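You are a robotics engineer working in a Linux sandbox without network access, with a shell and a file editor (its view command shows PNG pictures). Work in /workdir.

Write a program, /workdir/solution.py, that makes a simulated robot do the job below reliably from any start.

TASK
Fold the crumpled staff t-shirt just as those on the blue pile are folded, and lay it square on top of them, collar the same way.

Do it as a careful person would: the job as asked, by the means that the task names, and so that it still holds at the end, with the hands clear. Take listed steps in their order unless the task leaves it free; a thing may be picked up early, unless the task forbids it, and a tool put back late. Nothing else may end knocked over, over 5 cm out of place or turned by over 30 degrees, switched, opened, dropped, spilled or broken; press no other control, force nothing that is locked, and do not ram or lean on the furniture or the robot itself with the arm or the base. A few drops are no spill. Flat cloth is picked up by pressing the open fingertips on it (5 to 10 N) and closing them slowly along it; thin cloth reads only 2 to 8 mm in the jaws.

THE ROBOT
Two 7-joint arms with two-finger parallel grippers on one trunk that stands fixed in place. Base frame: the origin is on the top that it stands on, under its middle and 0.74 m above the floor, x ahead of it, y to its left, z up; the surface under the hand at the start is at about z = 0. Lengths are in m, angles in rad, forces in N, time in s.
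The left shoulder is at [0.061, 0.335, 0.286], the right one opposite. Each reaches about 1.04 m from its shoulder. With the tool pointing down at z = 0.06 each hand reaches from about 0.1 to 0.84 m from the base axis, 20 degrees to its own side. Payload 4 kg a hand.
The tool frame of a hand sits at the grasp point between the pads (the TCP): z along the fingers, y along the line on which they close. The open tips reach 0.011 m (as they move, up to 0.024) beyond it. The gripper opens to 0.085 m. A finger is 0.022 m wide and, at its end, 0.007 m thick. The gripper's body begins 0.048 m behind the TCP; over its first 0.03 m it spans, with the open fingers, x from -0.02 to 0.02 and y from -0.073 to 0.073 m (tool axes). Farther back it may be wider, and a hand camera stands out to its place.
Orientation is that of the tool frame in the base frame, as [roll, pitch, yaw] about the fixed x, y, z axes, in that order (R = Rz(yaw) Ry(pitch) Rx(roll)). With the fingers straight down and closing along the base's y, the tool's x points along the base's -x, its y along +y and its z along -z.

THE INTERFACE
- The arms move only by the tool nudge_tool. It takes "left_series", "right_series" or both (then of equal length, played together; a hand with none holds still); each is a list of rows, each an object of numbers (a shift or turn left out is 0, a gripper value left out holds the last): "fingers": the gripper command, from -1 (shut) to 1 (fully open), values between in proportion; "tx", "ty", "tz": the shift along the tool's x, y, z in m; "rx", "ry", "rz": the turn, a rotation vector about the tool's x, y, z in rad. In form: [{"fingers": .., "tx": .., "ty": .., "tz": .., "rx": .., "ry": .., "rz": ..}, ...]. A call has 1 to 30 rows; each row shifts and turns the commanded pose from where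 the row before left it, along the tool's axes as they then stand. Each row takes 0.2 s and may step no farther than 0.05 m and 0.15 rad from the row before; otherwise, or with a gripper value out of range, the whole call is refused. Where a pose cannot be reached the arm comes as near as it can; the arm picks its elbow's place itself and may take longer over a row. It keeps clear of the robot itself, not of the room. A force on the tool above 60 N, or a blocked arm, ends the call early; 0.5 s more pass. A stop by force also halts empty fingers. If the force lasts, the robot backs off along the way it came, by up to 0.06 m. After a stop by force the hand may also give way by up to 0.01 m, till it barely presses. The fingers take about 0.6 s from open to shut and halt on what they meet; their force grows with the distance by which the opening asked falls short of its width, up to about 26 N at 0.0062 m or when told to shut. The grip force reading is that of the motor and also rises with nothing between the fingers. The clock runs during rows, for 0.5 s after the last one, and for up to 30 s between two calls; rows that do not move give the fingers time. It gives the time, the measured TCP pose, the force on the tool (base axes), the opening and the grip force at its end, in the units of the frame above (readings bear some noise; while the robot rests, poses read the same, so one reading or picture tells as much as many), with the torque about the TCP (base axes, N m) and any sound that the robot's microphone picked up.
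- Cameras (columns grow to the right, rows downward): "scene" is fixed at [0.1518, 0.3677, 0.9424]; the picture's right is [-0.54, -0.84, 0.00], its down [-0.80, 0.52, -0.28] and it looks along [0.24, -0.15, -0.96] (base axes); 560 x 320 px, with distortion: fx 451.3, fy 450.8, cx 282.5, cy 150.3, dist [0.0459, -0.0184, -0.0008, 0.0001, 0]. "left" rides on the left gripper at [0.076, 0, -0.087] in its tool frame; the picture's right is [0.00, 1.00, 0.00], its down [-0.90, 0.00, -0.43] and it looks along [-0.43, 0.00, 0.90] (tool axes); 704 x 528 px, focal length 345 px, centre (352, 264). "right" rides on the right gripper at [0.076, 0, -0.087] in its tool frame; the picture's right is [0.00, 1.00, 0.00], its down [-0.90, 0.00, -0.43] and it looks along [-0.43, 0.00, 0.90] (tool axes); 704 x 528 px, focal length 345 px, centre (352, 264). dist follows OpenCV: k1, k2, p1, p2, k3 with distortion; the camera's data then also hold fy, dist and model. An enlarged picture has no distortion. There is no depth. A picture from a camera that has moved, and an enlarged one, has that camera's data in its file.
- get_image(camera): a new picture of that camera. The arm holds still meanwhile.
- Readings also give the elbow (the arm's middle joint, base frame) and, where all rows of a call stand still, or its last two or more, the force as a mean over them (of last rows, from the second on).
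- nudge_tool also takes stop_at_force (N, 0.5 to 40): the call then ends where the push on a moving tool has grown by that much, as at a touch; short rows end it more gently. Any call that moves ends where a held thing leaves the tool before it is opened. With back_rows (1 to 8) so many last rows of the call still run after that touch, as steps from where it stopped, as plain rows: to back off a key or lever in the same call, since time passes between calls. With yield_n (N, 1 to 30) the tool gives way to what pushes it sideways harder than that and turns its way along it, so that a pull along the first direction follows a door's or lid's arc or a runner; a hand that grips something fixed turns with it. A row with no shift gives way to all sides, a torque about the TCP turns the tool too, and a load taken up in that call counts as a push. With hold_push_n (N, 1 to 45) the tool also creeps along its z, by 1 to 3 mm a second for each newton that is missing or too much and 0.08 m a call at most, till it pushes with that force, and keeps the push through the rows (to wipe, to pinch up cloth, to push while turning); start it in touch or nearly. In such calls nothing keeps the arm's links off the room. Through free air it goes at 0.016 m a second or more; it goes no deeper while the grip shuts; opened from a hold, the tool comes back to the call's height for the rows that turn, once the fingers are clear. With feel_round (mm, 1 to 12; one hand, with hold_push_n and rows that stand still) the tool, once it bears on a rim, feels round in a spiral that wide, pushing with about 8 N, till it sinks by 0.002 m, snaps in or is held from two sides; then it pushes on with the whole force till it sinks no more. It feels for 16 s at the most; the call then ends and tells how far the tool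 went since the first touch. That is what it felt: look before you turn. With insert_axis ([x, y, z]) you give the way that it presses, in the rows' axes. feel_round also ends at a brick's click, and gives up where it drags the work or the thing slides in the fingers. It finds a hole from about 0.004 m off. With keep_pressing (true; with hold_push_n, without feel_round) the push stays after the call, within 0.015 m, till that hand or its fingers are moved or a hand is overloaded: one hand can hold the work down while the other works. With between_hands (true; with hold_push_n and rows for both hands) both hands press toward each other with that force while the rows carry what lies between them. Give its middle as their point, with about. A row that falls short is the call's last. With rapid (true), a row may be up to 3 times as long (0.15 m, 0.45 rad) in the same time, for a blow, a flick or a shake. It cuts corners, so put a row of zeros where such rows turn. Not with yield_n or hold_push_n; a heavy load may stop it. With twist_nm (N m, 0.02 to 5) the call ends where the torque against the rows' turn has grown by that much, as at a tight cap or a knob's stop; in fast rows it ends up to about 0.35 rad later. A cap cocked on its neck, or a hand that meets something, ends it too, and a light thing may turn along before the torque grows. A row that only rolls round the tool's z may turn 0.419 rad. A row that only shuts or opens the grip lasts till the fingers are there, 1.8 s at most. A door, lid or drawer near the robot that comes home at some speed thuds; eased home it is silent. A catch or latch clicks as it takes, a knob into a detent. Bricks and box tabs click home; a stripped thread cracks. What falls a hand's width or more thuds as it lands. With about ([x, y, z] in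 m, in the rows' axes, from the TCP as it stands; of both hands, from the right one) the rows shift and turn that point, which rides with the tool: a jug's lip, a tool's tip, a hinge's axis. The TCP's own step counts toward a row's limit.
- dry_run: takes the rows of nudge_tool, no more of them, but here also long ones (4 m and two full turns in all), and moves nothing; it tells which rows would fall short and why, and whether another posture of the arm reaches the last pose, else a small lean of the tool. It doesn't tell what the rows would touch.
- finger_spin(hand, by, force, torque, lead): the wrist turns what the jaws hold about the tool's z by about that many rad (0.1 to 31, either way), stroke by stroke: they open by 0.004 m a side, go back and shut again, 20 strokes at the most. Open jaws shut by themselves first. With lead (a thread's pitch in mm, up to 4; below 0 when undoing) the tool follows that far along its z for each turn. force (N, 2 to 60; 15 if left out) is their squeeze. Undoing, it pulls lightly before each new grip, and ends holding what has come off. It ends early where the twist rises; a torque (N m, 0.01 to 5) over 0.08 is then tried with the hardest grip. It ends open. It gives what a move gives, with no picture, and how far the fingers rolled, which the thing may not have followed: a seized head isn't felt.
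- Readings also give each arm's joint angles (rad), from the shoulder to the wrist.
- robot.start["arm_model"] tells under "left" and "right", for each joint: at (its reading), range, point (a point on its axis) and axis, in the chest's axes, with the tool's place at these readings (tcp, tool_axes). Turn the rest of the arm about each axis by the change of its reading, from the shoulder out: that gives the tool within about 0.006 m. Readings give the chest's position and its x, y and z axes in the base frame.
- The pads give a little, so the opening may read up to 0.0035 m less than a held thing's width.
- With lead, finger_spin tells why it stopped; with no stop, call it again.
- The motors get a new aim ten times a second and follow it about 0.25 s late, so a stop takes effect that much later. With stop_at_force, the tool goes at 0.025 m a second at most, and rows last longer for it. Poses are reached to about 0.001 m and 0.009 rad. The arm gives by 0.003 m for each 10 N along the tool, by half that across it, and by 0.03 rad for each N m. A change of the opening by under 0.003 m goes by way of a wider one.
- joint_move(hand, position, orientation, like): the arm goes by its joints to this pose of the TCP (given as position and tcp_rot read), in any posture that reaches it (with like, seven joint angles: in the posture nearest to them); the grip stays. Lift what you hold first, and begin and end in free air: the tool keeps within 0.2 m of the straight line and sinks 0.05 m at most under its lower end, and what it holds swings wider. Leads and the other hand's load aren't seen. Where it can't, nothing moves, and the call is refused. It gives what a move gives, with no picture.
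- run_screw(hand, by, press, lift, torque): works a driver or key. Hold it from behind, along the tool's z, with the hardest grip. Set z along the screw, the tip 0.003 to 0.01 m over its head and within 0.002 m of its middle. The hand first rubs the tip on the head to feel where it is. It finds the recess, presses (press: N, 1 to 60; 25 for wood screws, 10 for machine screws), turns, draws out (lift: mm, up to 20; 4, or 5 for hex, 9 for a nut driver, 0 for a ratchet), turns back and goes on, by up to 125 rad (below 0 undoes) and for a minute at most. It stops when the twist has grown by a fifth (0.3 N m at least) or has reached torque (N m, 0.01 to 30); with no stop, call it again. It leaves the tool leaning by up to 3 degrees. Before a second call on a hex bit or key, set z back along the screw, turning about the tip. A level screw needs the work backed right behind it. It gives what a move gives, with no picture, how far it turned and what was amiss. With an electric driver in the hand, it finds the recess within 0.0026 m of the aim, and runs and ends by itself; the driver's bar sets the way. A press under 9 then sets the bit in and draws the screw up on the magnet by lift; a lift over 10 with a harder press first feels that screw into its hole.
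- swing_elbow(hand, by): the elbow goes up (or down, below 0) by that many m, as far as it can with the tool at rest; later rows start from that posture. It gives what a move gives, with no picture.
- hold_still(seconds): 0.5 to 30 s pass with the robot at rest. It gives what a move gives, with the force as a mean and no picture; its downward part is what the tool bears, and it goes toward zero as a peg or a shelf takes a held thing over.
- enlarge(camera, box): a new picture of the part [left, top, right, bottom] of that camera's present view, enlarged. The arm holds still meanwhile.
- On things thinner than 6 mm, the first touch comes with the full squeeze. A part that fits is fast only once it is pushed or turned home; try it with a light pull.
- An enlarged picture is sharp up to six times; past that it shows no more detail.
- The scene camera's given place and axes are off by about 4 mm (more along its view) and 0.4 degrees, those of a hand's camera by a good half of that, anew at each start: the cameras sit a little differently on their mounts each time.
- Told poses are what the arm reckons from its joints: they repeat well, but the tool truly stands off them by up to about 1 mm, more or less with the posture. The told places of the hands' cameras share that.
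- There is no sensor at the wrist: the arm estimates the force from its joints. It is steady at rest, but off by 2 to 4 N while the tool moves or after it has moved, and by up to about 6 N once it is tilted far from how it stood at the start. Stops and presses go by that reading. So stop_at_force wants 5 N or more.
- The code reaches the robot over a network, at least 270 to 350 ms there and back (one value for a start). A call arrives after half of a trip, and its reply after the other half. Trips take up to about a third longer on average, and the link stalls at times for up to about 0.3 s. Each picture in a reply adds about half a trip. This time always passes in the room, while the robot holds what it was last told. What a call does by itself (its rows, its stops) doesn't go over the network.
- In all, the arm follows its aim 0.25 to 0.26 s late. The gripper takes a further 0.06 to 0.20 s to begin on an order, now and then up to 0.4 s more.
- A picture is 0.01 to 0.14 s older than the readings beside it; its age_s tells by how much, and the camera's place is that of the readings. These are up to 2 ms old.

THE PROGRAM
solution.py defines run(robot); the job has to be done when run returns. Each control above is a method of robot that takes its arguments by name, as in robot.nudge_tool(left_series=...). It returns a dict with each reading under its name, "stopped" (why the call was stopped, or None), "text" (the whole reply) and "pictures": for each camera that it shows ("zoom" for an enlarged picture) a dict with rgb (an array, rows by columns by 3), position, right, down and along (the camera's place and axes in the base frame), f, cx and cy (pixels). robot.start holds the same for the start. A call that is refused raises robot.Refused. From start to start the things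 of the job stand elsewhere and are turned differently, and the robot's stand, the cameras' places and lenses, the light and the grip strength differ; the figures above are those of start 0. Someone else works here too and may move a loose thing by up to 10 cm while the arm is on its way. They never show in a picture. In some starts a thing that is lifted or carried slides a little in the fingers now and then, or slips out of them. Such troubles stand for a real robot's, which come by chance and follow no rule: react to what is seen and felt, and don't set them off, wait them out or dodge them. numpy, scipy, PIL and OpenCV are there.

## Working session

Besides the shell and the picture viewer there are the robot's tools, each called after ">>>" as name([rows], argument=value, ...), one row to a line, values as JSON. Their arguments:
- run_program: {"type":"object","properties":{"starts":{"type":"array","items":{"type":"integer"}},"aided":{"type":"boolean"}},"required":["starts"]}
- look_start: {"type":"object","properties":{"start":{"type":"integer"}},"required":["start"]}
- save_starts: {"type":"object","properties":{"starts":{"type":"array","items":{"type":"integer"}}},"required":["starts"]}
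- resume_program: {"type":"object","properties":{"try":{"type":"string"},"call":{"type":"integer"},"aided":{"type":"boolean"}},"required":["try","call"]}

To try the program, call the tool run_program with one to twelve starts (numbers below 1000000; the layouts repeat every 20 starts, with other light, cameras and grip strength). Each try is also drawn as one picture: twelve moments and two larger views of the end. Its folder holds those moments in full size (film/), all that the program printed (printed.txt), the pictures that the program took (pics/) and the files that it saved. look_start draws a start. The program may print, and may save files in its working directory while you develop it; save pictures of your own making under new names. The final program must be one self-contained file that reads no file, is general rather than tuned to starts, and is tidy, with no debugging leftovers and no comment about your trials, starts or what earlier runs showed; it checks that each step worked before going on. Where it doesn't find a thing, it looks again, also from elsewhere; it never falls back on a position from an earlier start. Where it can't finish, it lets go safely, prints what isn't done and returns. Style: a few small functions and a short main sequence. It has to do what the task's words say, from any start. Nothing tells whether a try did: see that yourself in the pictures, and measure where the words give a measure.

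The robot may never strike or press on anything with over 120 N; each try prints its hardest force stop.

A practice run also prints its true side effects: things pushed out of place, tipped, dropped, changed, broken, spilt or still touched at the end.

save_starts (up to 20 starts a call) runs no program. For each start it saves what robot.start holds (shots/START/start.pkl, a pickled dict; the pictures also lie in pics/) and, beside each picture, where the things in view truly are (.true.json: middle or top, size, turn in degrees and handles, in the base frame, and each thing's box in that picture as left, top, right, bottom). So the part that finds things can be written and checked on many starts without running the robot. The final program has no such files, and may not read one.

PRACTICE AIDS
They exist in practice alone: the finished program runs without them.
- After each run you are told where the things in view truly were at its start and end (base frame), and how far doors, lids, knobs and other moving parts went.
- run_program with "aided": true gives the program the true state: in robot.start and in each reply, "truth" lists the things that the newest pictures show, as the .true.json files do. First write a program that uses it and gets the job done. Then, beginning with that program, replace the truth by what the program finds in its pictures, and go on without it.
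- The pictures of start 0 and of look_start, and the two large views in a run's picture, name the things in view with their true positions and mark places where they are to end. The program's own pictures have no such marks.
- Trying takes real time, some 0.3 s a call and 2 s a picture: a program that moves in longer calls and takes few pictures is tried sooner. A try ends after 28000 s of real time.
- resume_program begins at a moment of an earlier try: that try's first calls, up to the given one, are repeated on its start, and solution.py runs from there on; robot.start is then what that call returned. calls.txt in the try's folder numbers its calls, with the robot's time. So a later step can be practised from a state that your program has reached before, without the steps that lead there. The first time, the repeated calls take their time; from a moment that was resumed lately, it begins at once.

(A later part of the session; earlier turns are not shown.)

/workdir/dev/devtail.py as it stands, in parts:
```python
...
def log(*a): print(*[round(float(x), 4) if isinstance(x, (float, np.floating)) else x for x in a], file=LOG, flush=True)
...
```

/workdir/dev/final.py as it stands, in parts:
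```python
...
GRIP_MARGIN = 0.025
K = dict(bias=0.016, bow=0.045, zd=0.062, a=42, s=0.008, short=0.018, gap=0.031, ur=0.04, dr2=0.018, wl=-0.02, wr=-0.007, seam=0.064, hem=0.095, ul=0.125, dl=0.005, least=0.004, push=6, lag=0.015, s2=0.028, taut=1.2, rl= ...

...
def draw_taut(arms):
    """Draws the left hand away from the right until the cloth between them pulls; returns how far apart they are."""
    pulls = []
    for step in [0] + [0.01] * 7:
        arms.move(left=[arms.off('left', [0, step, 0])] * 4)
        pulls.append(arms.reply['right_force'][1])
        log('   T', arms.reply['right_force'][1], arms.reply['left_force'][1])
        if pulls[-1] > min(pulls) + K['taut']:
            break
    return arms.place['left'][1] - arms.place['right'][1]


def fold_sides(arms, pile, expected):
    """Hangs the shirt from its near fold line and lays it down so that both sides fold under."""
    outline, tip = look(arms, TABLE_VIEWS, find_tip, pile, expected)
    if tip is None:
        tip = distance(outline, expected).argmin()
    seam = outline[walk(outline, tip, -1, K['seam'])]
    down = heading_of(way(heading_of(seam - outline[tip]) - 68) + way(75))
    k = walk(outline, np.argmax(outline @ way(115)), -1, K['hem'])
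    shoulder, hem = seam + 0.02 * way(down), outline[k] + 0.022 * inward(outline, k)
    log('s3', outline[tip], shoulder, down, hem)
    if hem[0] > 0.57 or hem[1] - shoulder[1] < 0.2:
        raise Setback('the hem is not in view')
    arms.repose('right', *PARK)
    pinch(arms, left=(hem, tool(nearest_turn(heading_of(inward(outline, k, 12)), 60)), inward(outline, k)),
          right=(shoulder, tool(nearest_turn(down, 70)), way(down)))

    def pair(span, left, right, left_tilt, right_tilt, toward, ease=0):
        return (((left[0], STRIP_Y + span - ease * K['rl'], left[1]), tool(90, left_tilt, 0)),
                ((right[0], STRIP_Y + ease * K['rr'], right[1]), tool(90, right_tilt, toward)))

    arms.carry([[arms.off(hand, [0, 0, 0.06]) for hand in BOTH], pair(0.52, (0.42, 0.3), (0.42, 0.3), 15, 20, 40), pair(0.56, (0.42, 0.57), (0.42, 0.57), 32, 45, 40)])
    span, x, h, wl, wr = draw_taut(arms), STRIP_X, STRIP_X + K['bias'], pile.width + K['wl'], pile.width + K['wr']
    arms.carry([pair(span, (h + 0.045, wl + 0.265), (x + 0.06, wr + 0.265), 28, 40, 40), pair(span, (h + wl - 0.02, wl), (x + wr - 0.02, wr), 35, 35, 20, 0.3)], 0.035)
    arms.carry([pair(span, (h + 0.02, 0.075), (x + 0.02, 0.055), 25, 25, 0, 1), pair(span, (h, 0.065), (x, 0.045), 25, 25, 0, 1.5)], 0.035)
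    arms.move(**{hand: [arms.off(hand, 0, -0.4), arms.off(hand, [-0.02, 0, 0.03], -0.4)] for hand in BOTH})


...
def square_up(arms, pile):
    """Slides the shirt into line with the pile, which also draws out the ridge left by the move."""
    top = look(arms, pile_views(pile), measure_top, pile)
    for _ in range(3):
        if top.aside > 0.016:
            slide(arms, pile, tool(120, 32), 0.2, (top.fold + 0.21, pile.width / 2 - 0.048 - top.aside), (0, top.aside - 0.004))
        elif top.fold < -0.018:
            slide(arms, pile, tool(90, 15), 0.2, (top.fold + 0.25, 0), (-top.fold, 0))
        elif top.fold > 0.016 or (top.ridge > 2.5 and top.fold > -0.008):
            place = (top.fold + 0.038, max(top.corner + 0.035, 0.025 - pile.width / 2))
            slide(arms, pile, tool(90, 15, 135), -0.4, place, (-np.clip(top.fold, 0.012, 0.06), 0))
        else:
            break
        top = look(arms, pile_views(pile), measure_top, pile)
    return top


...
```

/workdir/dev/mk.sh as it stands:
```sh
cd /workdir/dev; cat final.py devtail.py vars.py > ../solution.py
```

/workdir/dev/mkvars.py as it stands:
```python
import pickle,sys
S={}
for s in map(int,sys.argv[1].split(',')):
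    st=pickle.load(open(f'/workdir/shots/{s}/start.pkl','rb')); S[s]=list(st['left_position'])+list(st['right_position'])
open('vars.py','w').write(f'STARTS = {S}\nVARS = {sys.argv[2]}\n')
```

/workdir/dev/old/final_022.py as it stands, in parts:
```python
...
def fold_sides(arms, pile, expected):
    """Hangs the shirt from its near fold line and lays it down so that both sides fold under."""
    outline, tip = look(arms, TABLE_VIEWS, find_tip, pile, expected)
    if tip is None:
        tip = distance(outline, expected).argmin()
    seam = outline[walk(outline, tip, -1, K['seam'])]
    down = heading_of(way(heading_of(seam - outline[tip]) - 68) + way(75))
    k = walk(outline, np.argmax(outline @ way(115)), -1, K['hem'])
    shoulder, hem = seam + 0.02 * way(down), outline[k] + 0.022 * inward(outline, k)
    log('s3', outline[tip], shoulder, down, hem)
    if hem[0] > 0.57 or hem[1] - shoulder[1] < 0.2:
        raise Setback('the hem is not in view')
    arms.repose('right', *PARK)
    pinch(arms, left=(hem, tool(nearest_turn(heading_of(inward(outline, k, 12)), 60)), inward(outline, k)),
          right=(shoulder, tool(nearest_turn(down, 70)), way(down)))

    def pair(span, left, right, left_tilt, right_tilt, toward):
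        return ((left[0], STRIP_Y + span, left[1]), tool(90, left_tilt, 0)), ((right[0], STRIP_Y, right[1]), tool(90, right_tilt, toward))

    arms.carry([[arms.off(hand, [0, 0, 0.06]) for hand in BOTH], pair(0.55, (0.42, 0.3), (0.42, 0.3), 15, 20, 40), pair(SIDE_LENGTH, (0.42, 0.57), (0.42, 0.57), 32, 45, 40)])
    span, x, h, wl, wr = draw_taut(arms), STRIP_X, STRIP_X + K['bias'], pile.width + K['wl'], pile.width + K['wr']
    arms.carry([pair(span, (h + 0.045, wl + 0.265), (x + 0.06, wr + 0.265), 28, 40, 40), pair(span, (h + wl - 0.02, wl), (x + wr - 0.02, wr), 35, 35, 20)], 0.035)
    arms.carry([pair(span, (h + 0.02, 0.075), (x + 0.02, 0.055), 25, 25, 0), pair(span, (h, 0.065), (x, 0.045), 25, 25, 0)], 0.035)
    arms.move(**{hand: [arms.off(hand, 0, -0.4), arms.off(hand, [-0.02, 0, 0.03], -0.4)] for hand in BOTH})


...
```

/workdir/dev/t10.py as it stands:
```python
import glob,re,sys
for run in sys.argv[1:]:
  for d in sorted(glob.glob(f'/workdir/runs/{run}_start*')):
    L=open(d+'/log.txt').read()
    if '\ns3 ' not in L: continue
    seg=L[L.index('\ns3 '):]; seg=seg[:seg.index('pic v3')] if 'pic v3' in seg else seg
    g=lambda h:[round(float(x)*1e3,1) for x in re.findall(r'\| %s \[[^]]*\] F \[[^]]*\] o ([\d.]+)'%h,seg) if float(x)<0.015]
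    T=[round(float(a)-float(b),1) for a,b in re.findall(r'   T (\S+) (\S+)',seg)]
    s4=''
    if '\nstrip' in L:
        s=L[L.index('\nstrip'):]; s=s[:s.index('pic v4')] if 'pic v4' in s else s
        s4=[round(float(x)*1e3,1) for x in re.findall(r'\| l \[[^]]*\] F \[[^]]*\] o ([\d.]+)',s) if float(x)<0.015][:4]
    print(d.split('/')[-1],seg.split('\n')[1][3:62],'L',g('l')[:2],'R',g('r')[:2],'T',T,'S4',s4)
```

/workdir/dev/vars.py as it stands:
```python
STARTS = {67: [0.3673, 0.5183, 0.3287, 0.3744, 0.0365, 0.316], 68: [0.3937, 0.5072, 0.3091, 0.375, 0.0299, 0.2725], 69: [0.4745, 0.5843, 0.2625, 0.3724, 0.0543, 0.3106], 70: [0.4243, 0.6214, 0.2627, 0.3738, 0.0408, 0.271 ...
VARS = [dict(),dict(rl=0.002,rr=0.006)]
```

```bash
cd /workdir/dev; cat > rep.sh <<'E'
for d in $(ls -d ../runs/$1_start* | sort -V); do echo == $d $(head -1 $d/log.txt) T: $(grep '^   T' $d/log.txt | awk '{printf "%.1f ", $2}') $(cat $d/printed.txt); grep -E '^(strip|top|SETB|tips)' $d/log.txt | sed 's/array//g' | cut -c1-200; done
E
sh rep.sh 025; python3 t10.py 025 | sed 's/ T .*S4/ S4/'; python3 t4.py 025 'v3,v4,v4*' 67,68,69,70,71,72 0.0016 1
```

```text
== ../runs/025_start67 {} T: -1.6 -1.6 -1.6 -0.7 -0.1
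tips [0.3819 0.0508] [(([0.373, 0.048]), 71.31417920948932)]
strip 0.3387 0.3356 0.6051 slant -0.0008 -0.0231 -0.0112 (([0.4667, 0.1987]), -90.0, 0.96566504)
top [ 0.013  -0.1325  0.0117  0.0187  7.3743] over 0.0027 0.0157 0.0187 0.0073 [0.006 0.012] (5.5, 0.8947329)
top [ 0.011  -0.1326  0.0128  0.0181  4.7557] over 0.0032 0.014 0.0181 0.0072 [0.002 0.008] (0.0, 0.9379434)
top [ 0.0065 -0.1323  0.0116  0.0172  3.919 ] over 0.004 0.013 0.0172 0.0064 [0.002 0.004] (0.0, 0.9534913)
top [ 0.0066 -0.1336  0.0119  0.0176  2.9365] over 0.0039 0.0128 0.0176 0.0059 [0.002 0.004] (0.0, 0.95657206)
== ../runs/025_start68 {'rl': 0.002, 'rr': 0.006} T: 2.0 2.0 2.0 1.7 1.8 2.6 3.8
tips [0.3825 0.0528] [(([0.4   , 0.0507]), 54.006609507940766)]
strip 0.3452 0.324 0.5837 slant -0.0037 -0.0047 -0.0044 (([0.4454, 0.2112]), -92.0, 0.9701065)
top [ 0.009  -0.1301  0.0039  0.0103  4.1722] over 0.0097 0.0025 0.0103 0.0103 [-0.002  0.   ] (6.5, 0.93363076)
top [ 0.0038 -0.1293  0.0056  0.0107  3.0025] over 0.0097 0.0017 0.0107 0.0101 [-0.006 -0.004] (2.0, 0.9535961)
top [ 0.003  -0.1287  0.0059  0.0108  1.537 ] over 0.01 0.0014 0.0108 0.0107 [-0.008 -0.006] (0.0, 0.96429497)
== ../runs/025_start69 {} T: 1.4 1.4 1.3 1.4 1.6 1.8 2.0 3.3
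tips [0.3848 0.0515] [(([0.3809, 0.0543]), 64.84186393577922)]
strip 0.3579 0.3267 0.5931 slant -0.0014 -0.0138 -0.0045 (([0.4443, 0.2179]), -92.0, 0.9712333)
top [ 0.0038 -0.1308 -0.003   0.0092  3.1302] over 0.0092 0.0086 0.0063 0.0184 [ 0.002 -0.002] (2.5, 0.95303744)
top [ 0.0029 -0.1302 -0.0015  0.0097  0.9031] over 0.0097 0.0081 0.006 0.0187 [ 0.    -0.002] (0.0, 0.96795714)
== ../runs/025_start70 {'rl': 0.002, 'rr': 0.006} T: 2.0 2.0 1.6 1.6 1.6 1.6 1.8 1.7
tips [0.3816 0.0508] [(([0.3863, 0.0601]), 67.16974181320099)]
strip 0.3249 0.3348 0.5865 slant -0.0041 -0.021 -0.0231 (([0.4662, 0.1929]), -96.5, 0.96842444)
top [ 0.0016 -0.1317  0.0108  0.0187  8.2095] over 0.0141 0.007 0.0187 0.0218 [-0.014  0.02 ] (-7.5, 0.92378503)
top [-0.0008 -0.132   0.0113  0.0195  4.8671] over 0.0145 0.0066 0.0195 0.0221 [-0.014  0.02 ] (-8.0, 0.9356059)
top [-0.0025 -0.1319  0.0113  0.0189  3.4096] over 0.0146 0.0063 0.0189 0.0218 [-0.014  0.02 ] (-8.5, 0.9433419)
top [-0.0037 -0.1327  0.0112  0.0193  1.8249] over 0.0145 0.0059 0.0193 0.0216 [-0.016  0.018] (-9.5, 0.9575316)
== ../runs/025_start71 {} T: 1.4 1.1 1.2 0.8 0.8 1.3 1.5 2.0
tips [0.3837 0.05  ] [(([0.3938, 0.0511]), 68.28336232915449)]
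strip 0.3542 0.3308 0.5927 slant -0.0038 -0.0114 -0.0116 (([0.4476, 0.2162]), -90.0, 0.9531316)
top [-0.0132 -0.1296  0.017   0.0247  2.0342] over 0.0149 0.0006 0.0247 0.0104 [-0.01  -0.016] (-3.5, 0.9589292)
top [-0.0132 -0.1295  0.0164  0.0215  1.2078] over 0.015 -0.003 0.0215 0.0127 [-0.008 -0.012] (-4.0, 0.9670392)
top [-0.013  -0.1293  0.0149  0.0197  0.2577] over 0.0146 -0.0032 0.0197 0.0131 [-0.006 -0.008] (-2.5, 0.967466)
== ../runs/025_start72 {'rl': 0.002, 'rr': 0.006} T: -0.7 -0.7 -0.5 -0.7 -0.7 0.3 0.8
tips [0.3803 0.0524] [(([0.3849, 0.0498]), 54.25532804640409)]
strip 0.3569 0.3211 0.5899 slant -0.0051 -0.0027 -0.0075 (([0.4336, 0.2209]), -90.0, 0.968979)
top [ 0.0039 -0.1374  0.013   0.0202  8.6987] over 0.0026 0.0083 0.0202 0.0153 [-0.002 -0.018] (0.0, 0.9513968)
top [ 0.0018 -0.1385  0.0132  0.0201  3.4485] over 0.0044 0.0078 0.0201 0.015 [-0.006 -0.02 ] (-3.0, 0.97283655)
top [ 0.0008 -0.1407  0.014   0.0203  1.5364] over 0.0056 0.0064 0.0203 0.0144 [-0.006 -0.02 ] (-3.5, 0.97154397)
== ../runs/025_start73 {} T: -3.7 -3.4 -3.4 -3.9 -2.2
tips [0.3821 0.0535] [(([0.3893, 0.0634]), 68.50330988100359)]
strip 0.3286 0.3496 0.5936 slant 0.0006 -0.0382 -0.0206 (([0.4651, 0.1946]), -95.5, 0.9499212)
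top [-0.0007 -0.1289  0.0052  0.017   9.8298] over 0.0056 0.0034 0.017 0.0118 [-0.014  0.018] (3.5, 0.9145544)
top [-0.0128 -0.1294  0.008   0.0216  9.8398] over 0.0191 -0.0059 0.0216 0.0084 [-0.028  0.012] (2.0, 0.921442)
== ../runs/025_start74 {'rl': 0.002, 'rr': 0.006} T: 0.4 0.2 0.1 0.4 0.8 0.7 1.1 1.9
tips [0.383  0.0518] [(([0.3826, 0.0644]), 73.47668668849718)]
SETBACK fold sides: it found no way there; nothing moved
tips [0.383  0.0518] [(([0.3826, 0.0651]), 70.3038880641115)]
strip 0.3425 0.3246 0.5875 slant 0.0012 -0.0156 0.0043 (([0.4379, 0.2125]), -93.0, 0.9679069)
top [ 0.014  -0.1348  0.0007  0.011   3.3084] over 0.003 0.011 0.0084 0.0134 [ 0.002 -0.006] (10.5, 0.9119012)
top [ 0.01   -0.1322 -0.0004  0.0109  2.1955] over 0.0037 0.0098 0.0109 0.0131 [-0.002 -0.01 ] (5.0, 0.94268364)
== ../runs/025_start75 {} T: -0.6 0.0 0.0 0.5 0.6 0.8
tips [0.3858 0.0532] [(([0.3908, 0.0618]), 72.36838021124133)]
strip 0.3405 0.3464 0.5861 slant 0.0 -0.0313 -0.0162 (([0.4605, 0.2005]), -90.0, 0.95182663)
top [-0.0039 -0.131   0.0105  0.022   6.081 ] over 0.0065 0.017 0.022 0.0081 [ 0.    -0.002] (0.0, 0.92879415)
top [-0.0045 -0.1302  0.0098  0.0224  3.6826] over 0.0077 0.0171 0.0224 0.0084 [-0.002 -0.004] (-2.0, 0.9519384)
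top [-0.0061 -0.1306  0.0114  0.0238  1.8723] over 0.0104 0.0163 0.0238 0.0059 [-0.004 -0.006] (-3.5, 0.96016544)
== ../runs/025_start76 {'rl': 0.002, 'rr': 0.006} T: 1.8 2.1 2.5 1.8 1.5 2.0 2.9
tips [0.385  0.0508] [(([0.3795, 0.054 ]), 70.69339265008435)]
strip 0.3504 0.3297 0.5892 slant -0.002 -0.0097 -0.0028 (([0.4481, 0.2144]), -92.0, 0.97465533)
top [ 0.018  -0.129  -0.0068  0.0097  2.9932] over 0.0044 0.0097 -0.0043 0.0231 [0.002 0.008] (8.5, 0.92852813)
top [ 0.0035 -0.1289 -0.0082  0.0083  1.6028] over 0.0055 0.0083 -0.0048 0.0224 [-0.004  0.002] (2.0, 0.955595)
== ../runs/025_start77 {} T: 0.5 0.7 0.6 0.4 0.2 0.7 1.1 2.1
tips [0.3796 0.0527] [(([0.3833, 0.0467]), 67.20188639978254)]
strip 0.3482 0.3243 0.5919 slant -0.0014 -0.0122 -0.0027 (([0.4421, 0.2142]), -92.0, 0.9698359)
top [ 0.0019 -0.143   0.019   0.0269  6.4277] over 0.0112 -0.0007 0.0269 0.008 [-0.012 -0.018] (0.0, 0.92572856)
top [ 0.0022 -0.1427  0.0164  0.0232  4.0485] over 0.0109 -0.0025 0.0232 0.0092 [-0.01  -0.012] (0.0, 0.9575385)
top [ 0.0023 -0.1417  0.0147  0.0202  0.8621] over 0.0111 -0.0046 0.0202 0.0094 [-0.01  -0.008] (0.0, 0.9665642)
== ../runs/025_start78 {'rl': 0.002, 'rr': 0.006} T: 4.0 4.2 4.1 3.5 3.6 4.4 5.6
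tips [0.3813 0.0506] [(([0.3796, 0.0589]), 79.45815114281842)]
strip 0.3393 0.3151 0.5815 slant -0.0059 -0.002 -0.0101 (([0.4381, 0.1953]), -90.0, 0.9602014)
top [ 0.014  -0.1364 -0.0026  0.0234  2.4104] over 0.0098 0.0234 -0.0018 0.0177 [0.022 0.002] (0.0, 0.9527133)
025_start67 [0.373 0.048] [0.3341 0.1136] 70.6045 [0.411  0.4944] L [5.2, 4.8] R [5.6, 5.2] S4 [2.3, 2.0, 2.9, 2.9]
025_start68 [0.4    0.0507] [0.3529 0.1087] 75.2426 [0.4147 0.5014] L [6.4, 4.4] R [6.4, 3.6] S4 [6.0, 2.4, 2.8, 2.4]
025_start69 [0.3809 0.0543] [0.3342 0.1127] 74.9918 [0.4182 0.482 ] L [7.2, 3.5] R [5.1, 4.8] S4 [2.9, 7.2, 4.0, 4.0]
025_start70 [0.3863 0.0601] [0.3377 0.1164] 76.2014 [0.3999 0.5188] L [6.0, 5.5] R [7.1, 3.9] S4 [2.3, 6.9, 4.4, 4.4]
025_start71 [0.3938 0.0511] [0.3441 0.1059] 76.9837 [0.4268 0.4725] L [4.4, 4.4] R [4.8, 4.8] S4 [7.6, 4.0, 4.0, 3.6]
025_start72 [0.3849 0.0498] [0.3402 0.1108] 73.6214 [0.4147 0.4792] L [5.3, 4.8] R [5.6, 3.6] S4 [7.1, 6.8, 6.8, 6.5]
025_start73 [0.3893 0.0634] [0.342  0.1207] 75.5234 [0.4152 0.4846] L [4.9, 4.2] R [4.6, 4.2] S4 [1.9, 4.9, 2.3, 2.3]
025_start74 [0.3826 0.0644] [0.3497 0.1337] 67.7702 [0.4603 0.4818] L [5.3, 4.9] R [4.6, 4.2] S4 [5.3, 2.3, 2.3, 2.3]
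025_start75 [0.3908 0.0618] [0.3454 0.1217] 74.2 [0.4246 0.4901] L [4.5, 2.4] R [3.9, 3.9] S4 [6.9, 2.4, 2.4, 2.4]
025_start76 [0.3795 0.054 ] [0.3358 0.1159] 73.1168 [0.4212 0.4861] L [5.0, 5.0] R [5.0, 3.3] S4 [3.6, 3.6, 3.6, 3.3]
025_start77 [0.3833 0.0467] [0.3442 0.1122] 70.708 [0.4274 0.4933] L [4.4, 4.4] R [5.9, 4.4] S4 [6.8, 6.4, 6.4, 6.4]
025_start78 [0.3796 0.0589] [0.3457 0.1278] 68.1683 [0.4177 0.4793] L [4.8, 4.5] R [4.8, 4.8] S4 [4.5, 4.0, 3.5, 3.5]
```

View /workdir/dev/o.png

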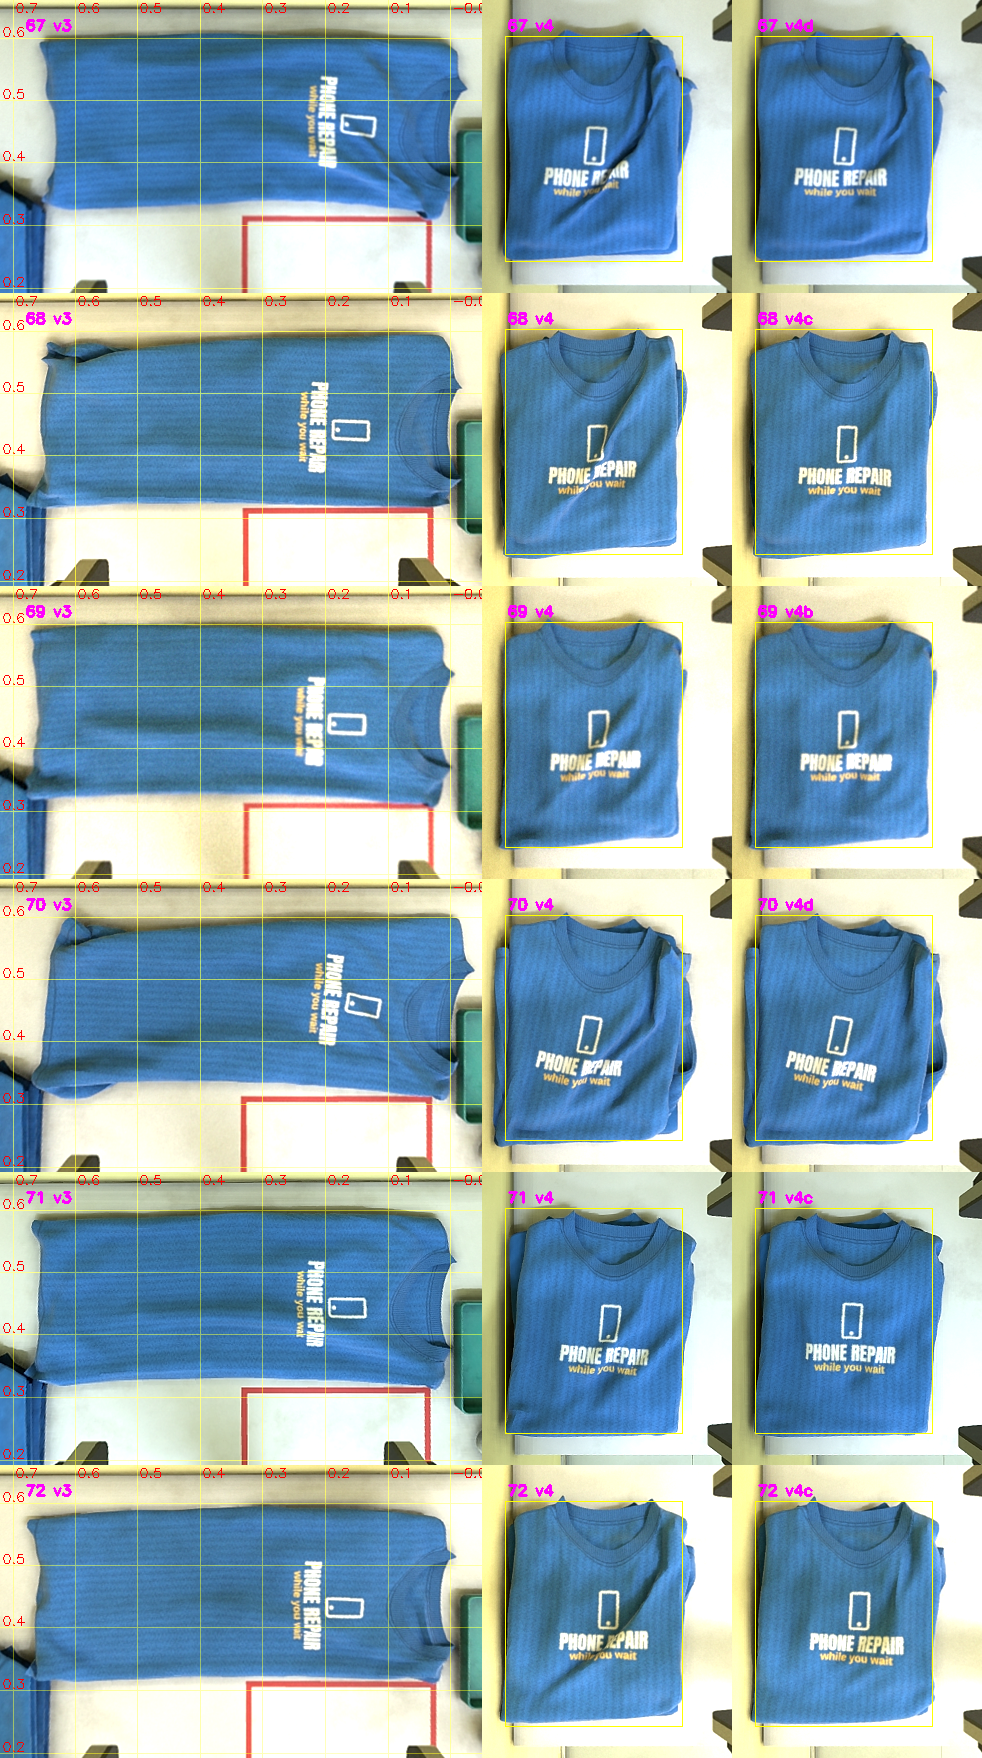

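```bash
cd /workdir/dev && python3 t4.py 025 'v3,v4,v4*' 73,74,75,76,77,78 0.0016 1; grep -B3 -A6 SETB ../runs/025_start74/log.txt | cut -c1-300
```

```text
logo (array([0.4931, 0.2296]), 51.5, 0.8728534)
tips [0.383  0.0518] [(array([0.3826, 0.0644]), 73.47668668849718)]
s3 [0.3826 0.0644] [0.3497 0.1337] 67.7702 [0.4603 0.4818]
SETBACK fold sides: it found no way there; nothing moved
  [let_go/<module>] real 706 t 90.2 | l [0.4778, 0.3219, 0.4601] F [-0.4, -1.8, 2.9] o 0.0851 q [0.3, 0.2, 0.4, 1.1, -0.1, 1.8, 0.1] | r [0.4597, -0.0789, 0.3] F [0.1, -0.5, 0.6] o 0.038 q [1.2, 0.5, 1.0, 1.4, 2.7, -1.4, -2.7] 
  [let_go/<module>] real 709 t 92.8 | l [0.4779, 0.3219, 0.46] F [0.3, -1.3, 2.1] o 0.0258 q [0.3, 0.2, 0.4, 1.1, -0.1, 1.8, 0.1] | r [0.4597, -0.0789, 0.3] F [0.0, -0.4, 0.4] o 0.0251 q [1.2, 0.5, 1.0, 1.4, 2.7, -1.4, -2.7] 
  [look/fold_sides] real 711 t 94.6 | l [0.4803, 0.3192, 0.4602] F [2.4, 1.0, 0.7] o 0.0851 q [0.3, 0.2, 0.4, 1.1, -0.1, 1.8, 0.1] 
  pic v2b
logo (array([0.4924, 0.2304]), 51.5, 0.8702139)
tips [0.383  0.0518] [(array([0.3826, 0.0651]), 70.3038880641115)]
```

View /workdir/dev/o.png

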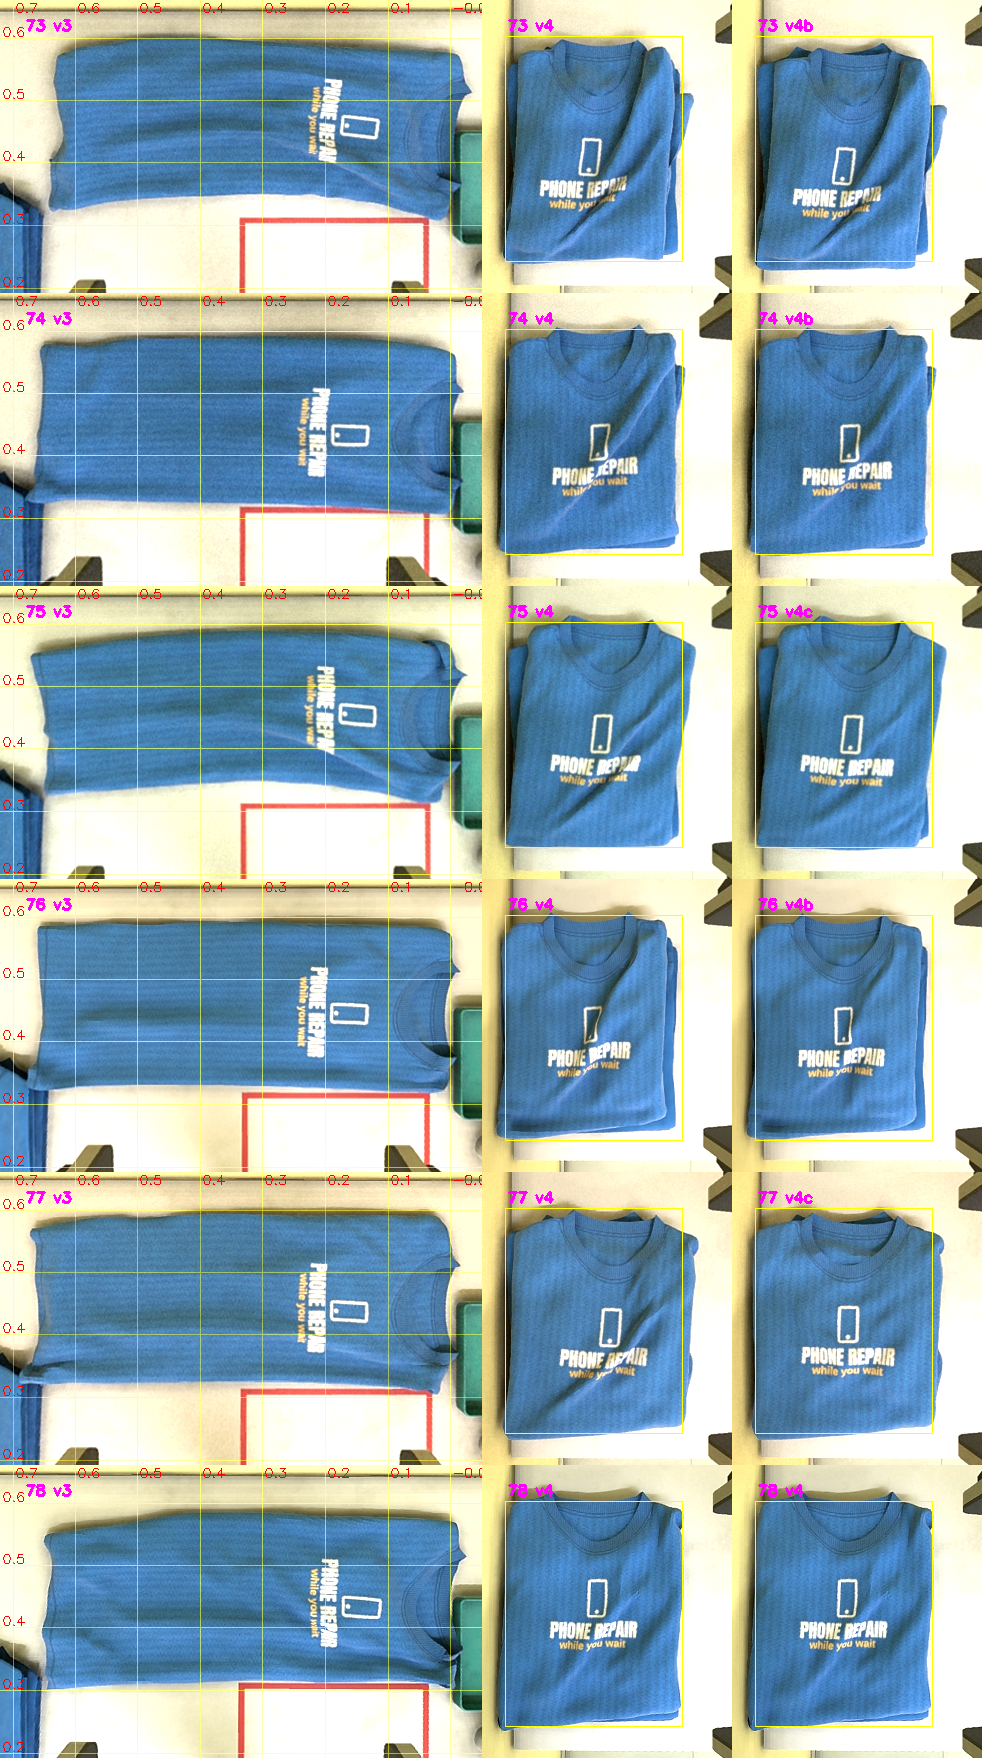

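```bash
cd /workdir/dev && for s in 67 73 75 70; do grep '^   T' ../runs/025_start$s/log.txt | awk '{printf "(%s %s) ", $2,$3}'; echo; grep 'fold_sides/<module>' ../runs/025_start$s/log.txt | sed 's/ q \[[^]]*\]//g' | cut -c24-200; done; cp final.py old/final_025.py; python3 - <<'E'
s=open('final.py').read()
def rep(a,b,n=1):
    global s
    assert s.count(a)==n,(a,s.count(a)); s=s.replace(a,b)
rep("taut=1.2, rl=0.005, rr=0.01","taut=1.8, rl=0.002, rr=0.006")
rep("bow=0.045","bow=0.058")
rep("[0] + [0.01] * 7","[0] + [0.01] * 9")
rep("35, 35, 20, 0.3)]","35, 35, 20)]")
rep("25, 25, 0, 1), pair","25, 25, 0, 0.6), pair")
rep("top.ridge > 2.5","top.ridge > 2")
open('final.py','w').write(s)
E
python3 mkvars.py 79,81,82,83,84,85,86,87,88,89,90,91 "[dict(),dict(taut=2.4)]"; sh mk.sh; python3 mock.py 79 81 | tail
```

```text
(-1.6 -0.9) (-1.6 -0.7) (-1.6 -2.5) (-0.7 -1.6) (-0.1 -2.0) 
 real 1045 t 127.9 | l [0.4218, 0.5776, 0.5667] F [0.9, -1.0, 0.3] o 0.0048 | r [0.4194, 0.0211, 0.5669] F [-0.7, -1.7, -1.5] o 0.0052 
 real 1161 t 140.0 | l [0.5834, 0.6149, 0.2672] F [-0.3, -0.9, 1.8] o 0.0048 | r [0.5786, 0.0231, 0.2791] F [0.3, -0.4, 0.1] o 0.0052 
 real 1215 t 143.0 | l [0.3355, 0.6097, 0.0652] F [1.4, -0.8, 2.1] o 0.0048 | r [0.3204, 0.0348, 0.0447] F [0.8, -1.3, 0.8] o 0.0052 
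 real 1238 t 144.8 | l [0.3158, 0.6101, 0.0952] F [1.0, -1.0, 0.7] o 0.026 | r [0.3008, 0.0353, 0.0757] F [1.7, -1.5, 0.4] o 0.0252 
(-3.7 -0.4) (-3.4 -0.5) (-3.4 -0.7) (-3.9 -1.2) (-2.2 -1.9) 
 real 936 t 115.0 | l [0.4176, 0.5789, 0.5659] F [-0.3, -0.8, 0.9] o 0.0042 | r [0.4218, 0.0228, 0.5665] F [1.4, -3.5, -3.2] o 0.0042 
 real 1046 t 126.3 | l [0.5801, 0.6153, 0.2644] F [1.8, -1.1, 1.2] o 0.0042 | r [0.5769, 0.024, 0.2765] F [-0.3, -3.3, -0.9] o 0.0042 
 real 1086 t 129.3 | l [0.3366, 0.6083, 0.0638] F [2.1, -0.4, 1.4] o 0.0042 | r [0.3198, 0.0333, 0.0459] F [-0.6, -3.2, 0.5] o 0.0042 
 real 1105 t 130.7 | l [0.3168, 0.6084, 0.0944] F [0.0, 1.9, 0.0] o 0.0258 | r [0.2994, 0.0338, 0.0761] F [-0.7, -4.0, -0.5] o 0.0251 
(-0.6 0.4) (0.0 0.0) (0.0 -0.1) (0.5 -0.6) (0.6 -0.3) (0.8 -0.1) 
 real 974 t 124.8 | l [0.4191, 0.5805, 0.5661] F [1.7, 0.6, -1.3] o 0.0024 | r [0.4213, 0.0222, 0.5662] F [1.2, -0.7, -0.1] o 0.0039 
 real 1126 t 138.8 | l [0.5804, 0.6285, 0.2653] F [1.2, 0.1, -1.6] o 0.0024 | r [0.5766, 0.0228, 0.2779] F [2.3, 1.7, -0.6] o 0.0039 
 real 1178 t 142.6 | l [0.3358, 0.6227, 0.065] F [2.8, 0.2, -0.4] o 0.0024 | r [0.3187, 0.0344, 0.0445] F [1.0, -1.1, 1.7] o 0.0039 
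 real 1207 t 144.3 | l [0.3156, 0.623, 0.0953] F [1.7, -0.9, -2.0] o 0.0255 | r [0.2993, 0.0341, 0.0745] F [-0.8, -1.0, -0.4] o 0.0261 
(2.0 -2.9) (2.0 -3.0) (1.6 -3.2) (1.6 -3.2) (1.6 -3.4) (1.6 -2.3) (1.8 -3.6) (1.7 -2.5) 
 real 976 t 126.5 | l [0.4178, 0.5777, 0.5673] F [0.5, -2.7, 1.3] o 0.0055 | r [0.4204, 0.021, 0.5659] F [1.2, 1.9, -0.2] o 0.0039 
 real 1122 t 143.4 | l [0.5804, 0.6462, 0.2645] F [0.8, -3.6, -0.1] o 0.0039 | r [0.5774, 0.0214, 0.2781] F [1.5, 1.2, 0.3] o 0.0039 
 real 1162 t 146.6 | l [0.3372, 0.6441, 0.0649] F [2.9, -0.8, 1.1] o 0.0039 | r [0.3193, 0.0273, 0.0459] F [1.1, 0.4, 0.3] o 0.0039 
 real 1189 t 148.8 | l [0.3178, 0.6445, 0.0944] F [0.6, -1.6, 0.5] o 0.026 | r [0.2985, 0.0276, 0.0763] F [0.3, 0.4, 1.0] o 0.026 
=== start 79
   WARN call 80 {'left cam wally': 0.008}
Not done: the shirt does not lie neatly folded on the pile (its edges are out of line).
sim time 193
=== start 81
   WARN call 80 {'left cam wally': 0.008}
Not done: the shirt does not lie neatly folded on the pile (its edges are out of line).
sim time 193
```

>>> run_program(starts=[79,81,82,83,84,85,86,87,88,89,90,91])

```text
start 79: the program ran to its end; ended at 223 s after 77 calls; force stops 0; side effects: none; picture: runs/026_start79/film.png
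truly, at the start (base frame, m): crumpled staff t-shirt middle [0.258, 0.474, 0.021], its own corners (two of the hem, then the upper outer ends) [[0.158, 0.579, 0.002], [0.136, 0.448, 0.001], [0.152, 0.594, 0.025], [0.346, 0.474, 0.027]], the middle of its top edge [0.473, 0.553, 0.002], 26% lying open
truly, at the end (base frame, m): crumpled staff t-shirt middle [0.184, 0.808, 0.052], its own corners (two of the hem, then the upper outer ends) [[0.314, 0.86, 0.049], [0.315, 0.789, 0.049], [0.243, 0.879, 0.053], [0.22, 0.78, 0.049]], the middle of its top edge [0.362, 0.798, 0.041], 27% lying open; folded staff t-shirt middle [0.195, 0.802, 0.029], turned -89.0 degrees; folded staff t-shirt middle [0.201, 0.794, 0.009], turned -91.0 degrees

start 81: the program ran to its end; ended at 225 s after 80 calls; force stops 0; side effects: none; picture: runs/026_start81/film.png
truly, at the start (base frame, m): crumpled staff t-shirt middle [0.264, 0.473, 0.021], its own corners (two of the hem, then the upper outer ends) [[0.158, 0.571, 0.002], [0.144, 0.439, 0.001], [0.151, 0.586, 0.025], [0.352, 0.479, 0.027]], the middle of its top edge [0.474, 0.565, 0.002], 27% lying open
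truly, at the end (base frame, m): crumpled staff t-shirt middle [0.175, 0.824, 0.054], its own corners (two of the hem, then the upper outer ends) [[0.273, 0.843, 0.045], [0.292, 0.818, 0.043], [0.254, 0.857, 0.063], [0.226, 0.776, 0.051]], the middle of its top edge [0.385, 0.806, 0.04], 28% lying open; folded staff t-shirt middle [0.195, 0.802, 0.029], turned -89.0 degrees; folded staff t-shirt middle [0.201, 0.794, 0.009], turned -91.0 degrees

start 82: the program ran to its end; ended at 219 s after 83 calls; force stops 0; side effects: none; picture: runs/026_start82/film.png
truly, at the start (base frame, m): crumpled staff t-shirt middle [0.243, 0.455, 0.021], its own corners (two of the hem, then the upper outer ends) [[0.15, 0.565, 0.002], [0.12, 0.436, 0.001], [0.145, 0.581, 0.025], [0.331, 0.449, 0.027]], the middle of its top edge [0.462, 0.52, 0.002], 27% lying open
truly, at the end (base frame, m): crumpled staff t-shirt middle [0.181, 0.816, 0.053], its own corners (two of the hem, then the upper outer ends) [[0.306, 0.893, 0.047], [0.318, 0.743, 0.047], [0.234, 0.865, 0.049], [0.262, 0.77, 0.047]], the middle of its top edge [0.36, 0.805, 0.041], 27% lying open; folded staff t-shirt middle [0.195, 0.802, 0.029], turned -89.0 degrees; folded staff t-shirt middle [0.201, 0.794, 0.009], turned -91.0 degrees

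start 83: the program ran to its end; ended at 260 s after 96 calls; force stops 0; side effects: none; picture: runs/026_start83/film.png
truly, at the start (base frame, m): crumpled staff t-shirt middle [0.255, 0.477, 0.021], its own corners (two of the hem, then the upper outer ends) [[0.152, 0.579, 0.002], [0.134, 0.447, 0.001], [0.146, 0.594, 0.025], [0.343, 0.48, 0.027]], the middle of its top edge [0.467, 0.563, 0.002], 26% lying open
truly, at the end (base frame, m): crumpled staff t-shirt middle [0.197, 0.787, 0.052], its own corners (two of the hem, then the upper outer ends) [[0.325, 0.85, 0.044], [0.31, 0.742, 0.046], [0.283, 0.856, 0.059], [0.221, 0.801, 0.044]], the middle of its top edge [0.384, 0.756, 0.04], 29% lying open; folded staff t-shirt middle [0.193, 0.803, 0.029], turned -88.0 degrees; folded staff t-shirt middle [0.2, 0.796, 0.009], turned -91.0 degrees

start 84: the program ran to its end; ended at 222 s after 77 calls; force stops 0; side effects: none; picture: runs/026_start84/film.png
truly, at the start (base frame, m): crumpled staff t-shirt middle [0.251, 0.463, 0.021], its own corners (two of the hem, then the upper outer ends) [[0.157, 0.573, 0.002], [0.128, 0.443, 0.001], [0.152, 0.588, 0.025], [0.339, 0.459, 0.027]], the middle of its top edge [0.469, 0.531, 0.002], 27% lying open; folded staff t-shirt middle [0.195, 0.802, 0.029], turned -89.0 degrees; folded staff t-shirt middle [0.201, 0.794, 0.009], turned -91.0 degrees
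truly, at the end (base frame, m): crumpled staff t-shirt middle [0.181, 0.809, 0.053], its own corners (two of the hem, then the upper outer ends) [[0.311, 0.847, 0.047], [0.311, 0.739, 0.046], [0.236, 0.882, 0.06], [0.253, 0.76, 0.056]], the middle of its top edge [0.36, 0.811, 0.041], 27% lying open; folded staff t-shirt middle [0.195, 0.802, 0.029], turned -89.0 degrees; folded staff t-shirt middle [0.201, 0.794, 0.009], turned -91.0 degrees

start 85: the program ran to its end; ended at 256 s after 102 calls; force stops 0; side effects: none; picture: runs/026_start85/film.png
truly, at the start (base frame, m): crumpled staff t-shirt middle [0.285, 0.465, 0.021], its own corners (two of the hem, then the upper outer ends) [[0.192, 0.576, 0.002], [0.162, 0.446, 0.001], [0.187, 0.591, 0.025], [0.373, 0.459, 0.027]], the middle of its top edge [0.504, 0.529, 0.002], 27% lying open; folded staff t-shirt middle [0.195, 0.802, 0.029], turned -89.0 degrees; folded staff t-shirt middle [0.201, 0.794, 0.009], turned -91.0 degrees
truly, at the end (base frame, m): crumpled staff t-shirt middle [0.438, 0.321, 0.008], its own corners (two of the hem, then the upper outer ends) [[0.482, 0.654, 0.002], [0.411, 0.608, 0.013], [0.495, 0.166, 0.007], [0.382, 0.199, 0.001]], the middle of its top edge [0.435, 0.022, 0.005], 50% lying open
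Not done: the shirt does not lie neatly folded on the pile (fold onto pile: the left hand holds no cloth).

start 86: the program ran to its end; ended at 212 s after 78 calls; force stops 0; side effects: none; picture: runs/026_start86/film.png
truly, at the start (base frame, m): crumpled staff t-shirt middle [0.237, 0.468, 0.021], its own corners (two of the hem, then the upper outer ends) [[0.136, 0.572, 0.002], [0.116, 0.44, 0.001], [0.13, 0.587, 0.025], [0.325, 0.469, 0.027]], the middle of its top edge [0.451, 0.549, 0.002], 27% lying open
truly, at the end (base frame, m): crumpled staff t-shirt middle [0.188, 0.794, 0.05], its own corners (two of the hem, then the upper outer ends) [[0.314, 0.855, 0.046], [0.336, 0.735, 0.048], [0.233, 0.843, 0.052], [0.258, 0.744, 0.049]], the middle of its top edge [0.37, 0.797, 0.041], 29% lying open; folded staff t-shirt middle [0.195, 0.802, 0.029], turned -89.0 degrees; folded staff t-shirt middle [0.201, 0.794, 0.009], turned -91.0 degrees

start 87: the program ran to its end; ended at 217 s after 78 calls; force stops 0; side effects: none; picture: runs/026_start87/film.png
truly, at the start (base frame, m): crumpled staff t-shirt middle [0.231, 0.472, 0.021], its own corners (two of the hem, then the upper outer ends) [[0.129, 0.575, 0.002], [0.11, 0.443, 0.001], [0.123, 0.589, 0.025], [0.319, 0.473, 0.027]], the middle of its top edge [0.444, 0.554, 0.002], 27% lying open; folded staff t-shirt middle [0.195, 0.802, 0.029], turned -89.0 degrees; folded staff t-shirt middle [0.201, 0.794, 0.009], turned -91.0 degrees
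truly, at the end (base frame, m): crumpled staff t-shirt middle [0.165, 0.805, 0.055], its own corners (two of the hem, then the upper outer ends) [[0.308, 0.866, 0.041], [0.267, 0.74, 0.043], [0.245, 0.845, 0.073], [0.219, 0.734, 0.047]], the middle of its top edge [0.345, 0.777, 0.041], 27% lying open; folded staff t-shirt middle [0.193, 0.803, 0.029], turned -88.0 degrees; folded staff t-shirt middle [0.201, 0.795, 0.009], turned -91.0 degrees

start 88: the program ran to its end; ended at 218 s after 81 calls; force stops 0; side effects: none; picture: runs/026_start88/film.png
truly, at the start (base frame, m): crumpled staff t-shirt middle [0.29, 0.446, 0.021], its own corners (two of the hem, then the upper outer ends) [[0.204, 0.563, 0.002], [0.166, 0.435, 0.001], [0.2, 0.578, 0.025], [0.377, 0.435, 0.027]], the middle of its top edge [0.513, 0.497, 0.002], 27% lying open; folded staff t-shirt middle [0.195, 0.802, 0.029], turned -89.0 degrees; folded staff t-shirt middle [0.201, 0.794, 0.009], turned -91.0 degrees
truly, at the end (base frame, m): crumpled staff t-shirt middle [0.183, 0.819, 0.052], its own corners (two of the hem, then the upper outer ends) [[0.295, 0.876, 0.047], [0.312, 0.765, 0.044], [0.253, 0.887, 0.058], [0.251, 0.775, 0.049]], the middle of its top edge [0.376, 0.813, 0.041], 27% lying open; folded staff t-shirt middle [0.195, 0.802, 0.029], turned -89.0 degrees; folded staff t-shirt middle [0.201, 0.794, 0.009], turned -91.0 degrees

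start 89: the program ran to its end; ended at 198 s after 73 calls; force stops 0; side effects: none; picture: runs/026_start89/film.png
truly, at the start (base frame, m): crumpled staff t-shirt middle [0.299, 0.448, 0.021], its own corners (two of the hem, then the upper outer ends) [[0.204, 0.557, 0.002], [0.177, 0.426, 0.001], [0.199, 0.572, 0.025], [0.388, 0.445, 0.027]], the middle of its top edge [0.517, 0.518, 0.002], 26% lying open
truly, at the end (base frame, m): crumpled staff t-shirt middle [0.182, 0.798, 0.053], its own corners (two of the hem, then the upper outer ends) [[0.298, 0.858, 0.05], [0.328, 0.709, 0.045], [0.228, 0.855, 0.059], [0.255, 0.754, 0.048]], the middle of its top edge [0.357, 0.802, 0.041], 28% lying open; folded staff t-shirt middle [0.193, 0.804, 0.029], turned -88.0 degrees; folded staff t-shirt middle [0.2, 0.795, 0.009], turned -91.0 degrees

start 90: the program ran to its end; ended at 224 s after 82 calls; force stops 0; side effects: none; picture: runs/026_start90/film.png
truly, at the start (base frame, m): crumpled staff t-shirt middle [0.279, 0.462, 0.021], its own corners (two of the hem, then the upper outer ends) [[0.176, 0.563, 0.002], [0.158, 0.432, 0.001], [0.169, 0.578, 0.025], [0.367, 0.465, 0.027]], the middle of its top edge [0.491, 0.548, 0.002], 27% lying open
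truly, at the end (base frame, m): crumpled staff t-shirt middle [0.186, 0.793, 0.052], its own corners (two of the hem, then the upper outer ends) [[0.302, 0.835, 0.049], [0.312, 0.697, 0.046], [0.24, 0.858, 0.057], [0.263, 0.752, 0.045]], the middle of its top edge [0.359, 0.772, 0.041], 28% lying open; folded staff t-shirt middle [0.194, 0.802, 0.029], turned -89.0 degrees; folded staff t-shirt middle [0.201, 0.794, 0.009], turned -91.0 degrees

start 91: the program ran to its end; ended at 243 s after 91 calls; force stops 0; side effects: none; picture: runs/026_start91/film.png
truly, at the start (base frame, m): crumpled staff t-shirt middle [0.265, 0.445, 0.021], its own corners (two of the hem, then the upper outer ends) [[0.173, 0.557, 0.002], [0.141, 0.428, 0.001], [0.168, 0.572, 0.025], [0.353, 0.439, 0.027]], the middle of its top edge [0.485, 0.508, 0.002], 26% lying open; folded staff t-shirt middle [0.195, 0.802, 0.029], turned -89.0 degrees
truly, at the end (base frame, m): crumpled staff t-shirt middle [0.2, 0.799, 0.051], its own corners (two of the hem, then the upper outer ends) [[0.339, 0.856, 0.049], [0.36, 0.757, 0.044], [0.249, 0.853, 0.054], [0.252, 0.768, 0.048]], the middle of its top edge [0.382, 0.814, 0.04], 29% lying open; folded staff t-shirt middle [0.195, 0.802, 0.029], turned -89.0 degrees; folded staff t-shirt middle [0.201, 0.794, 0.009], turned -91.0 degrees
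```

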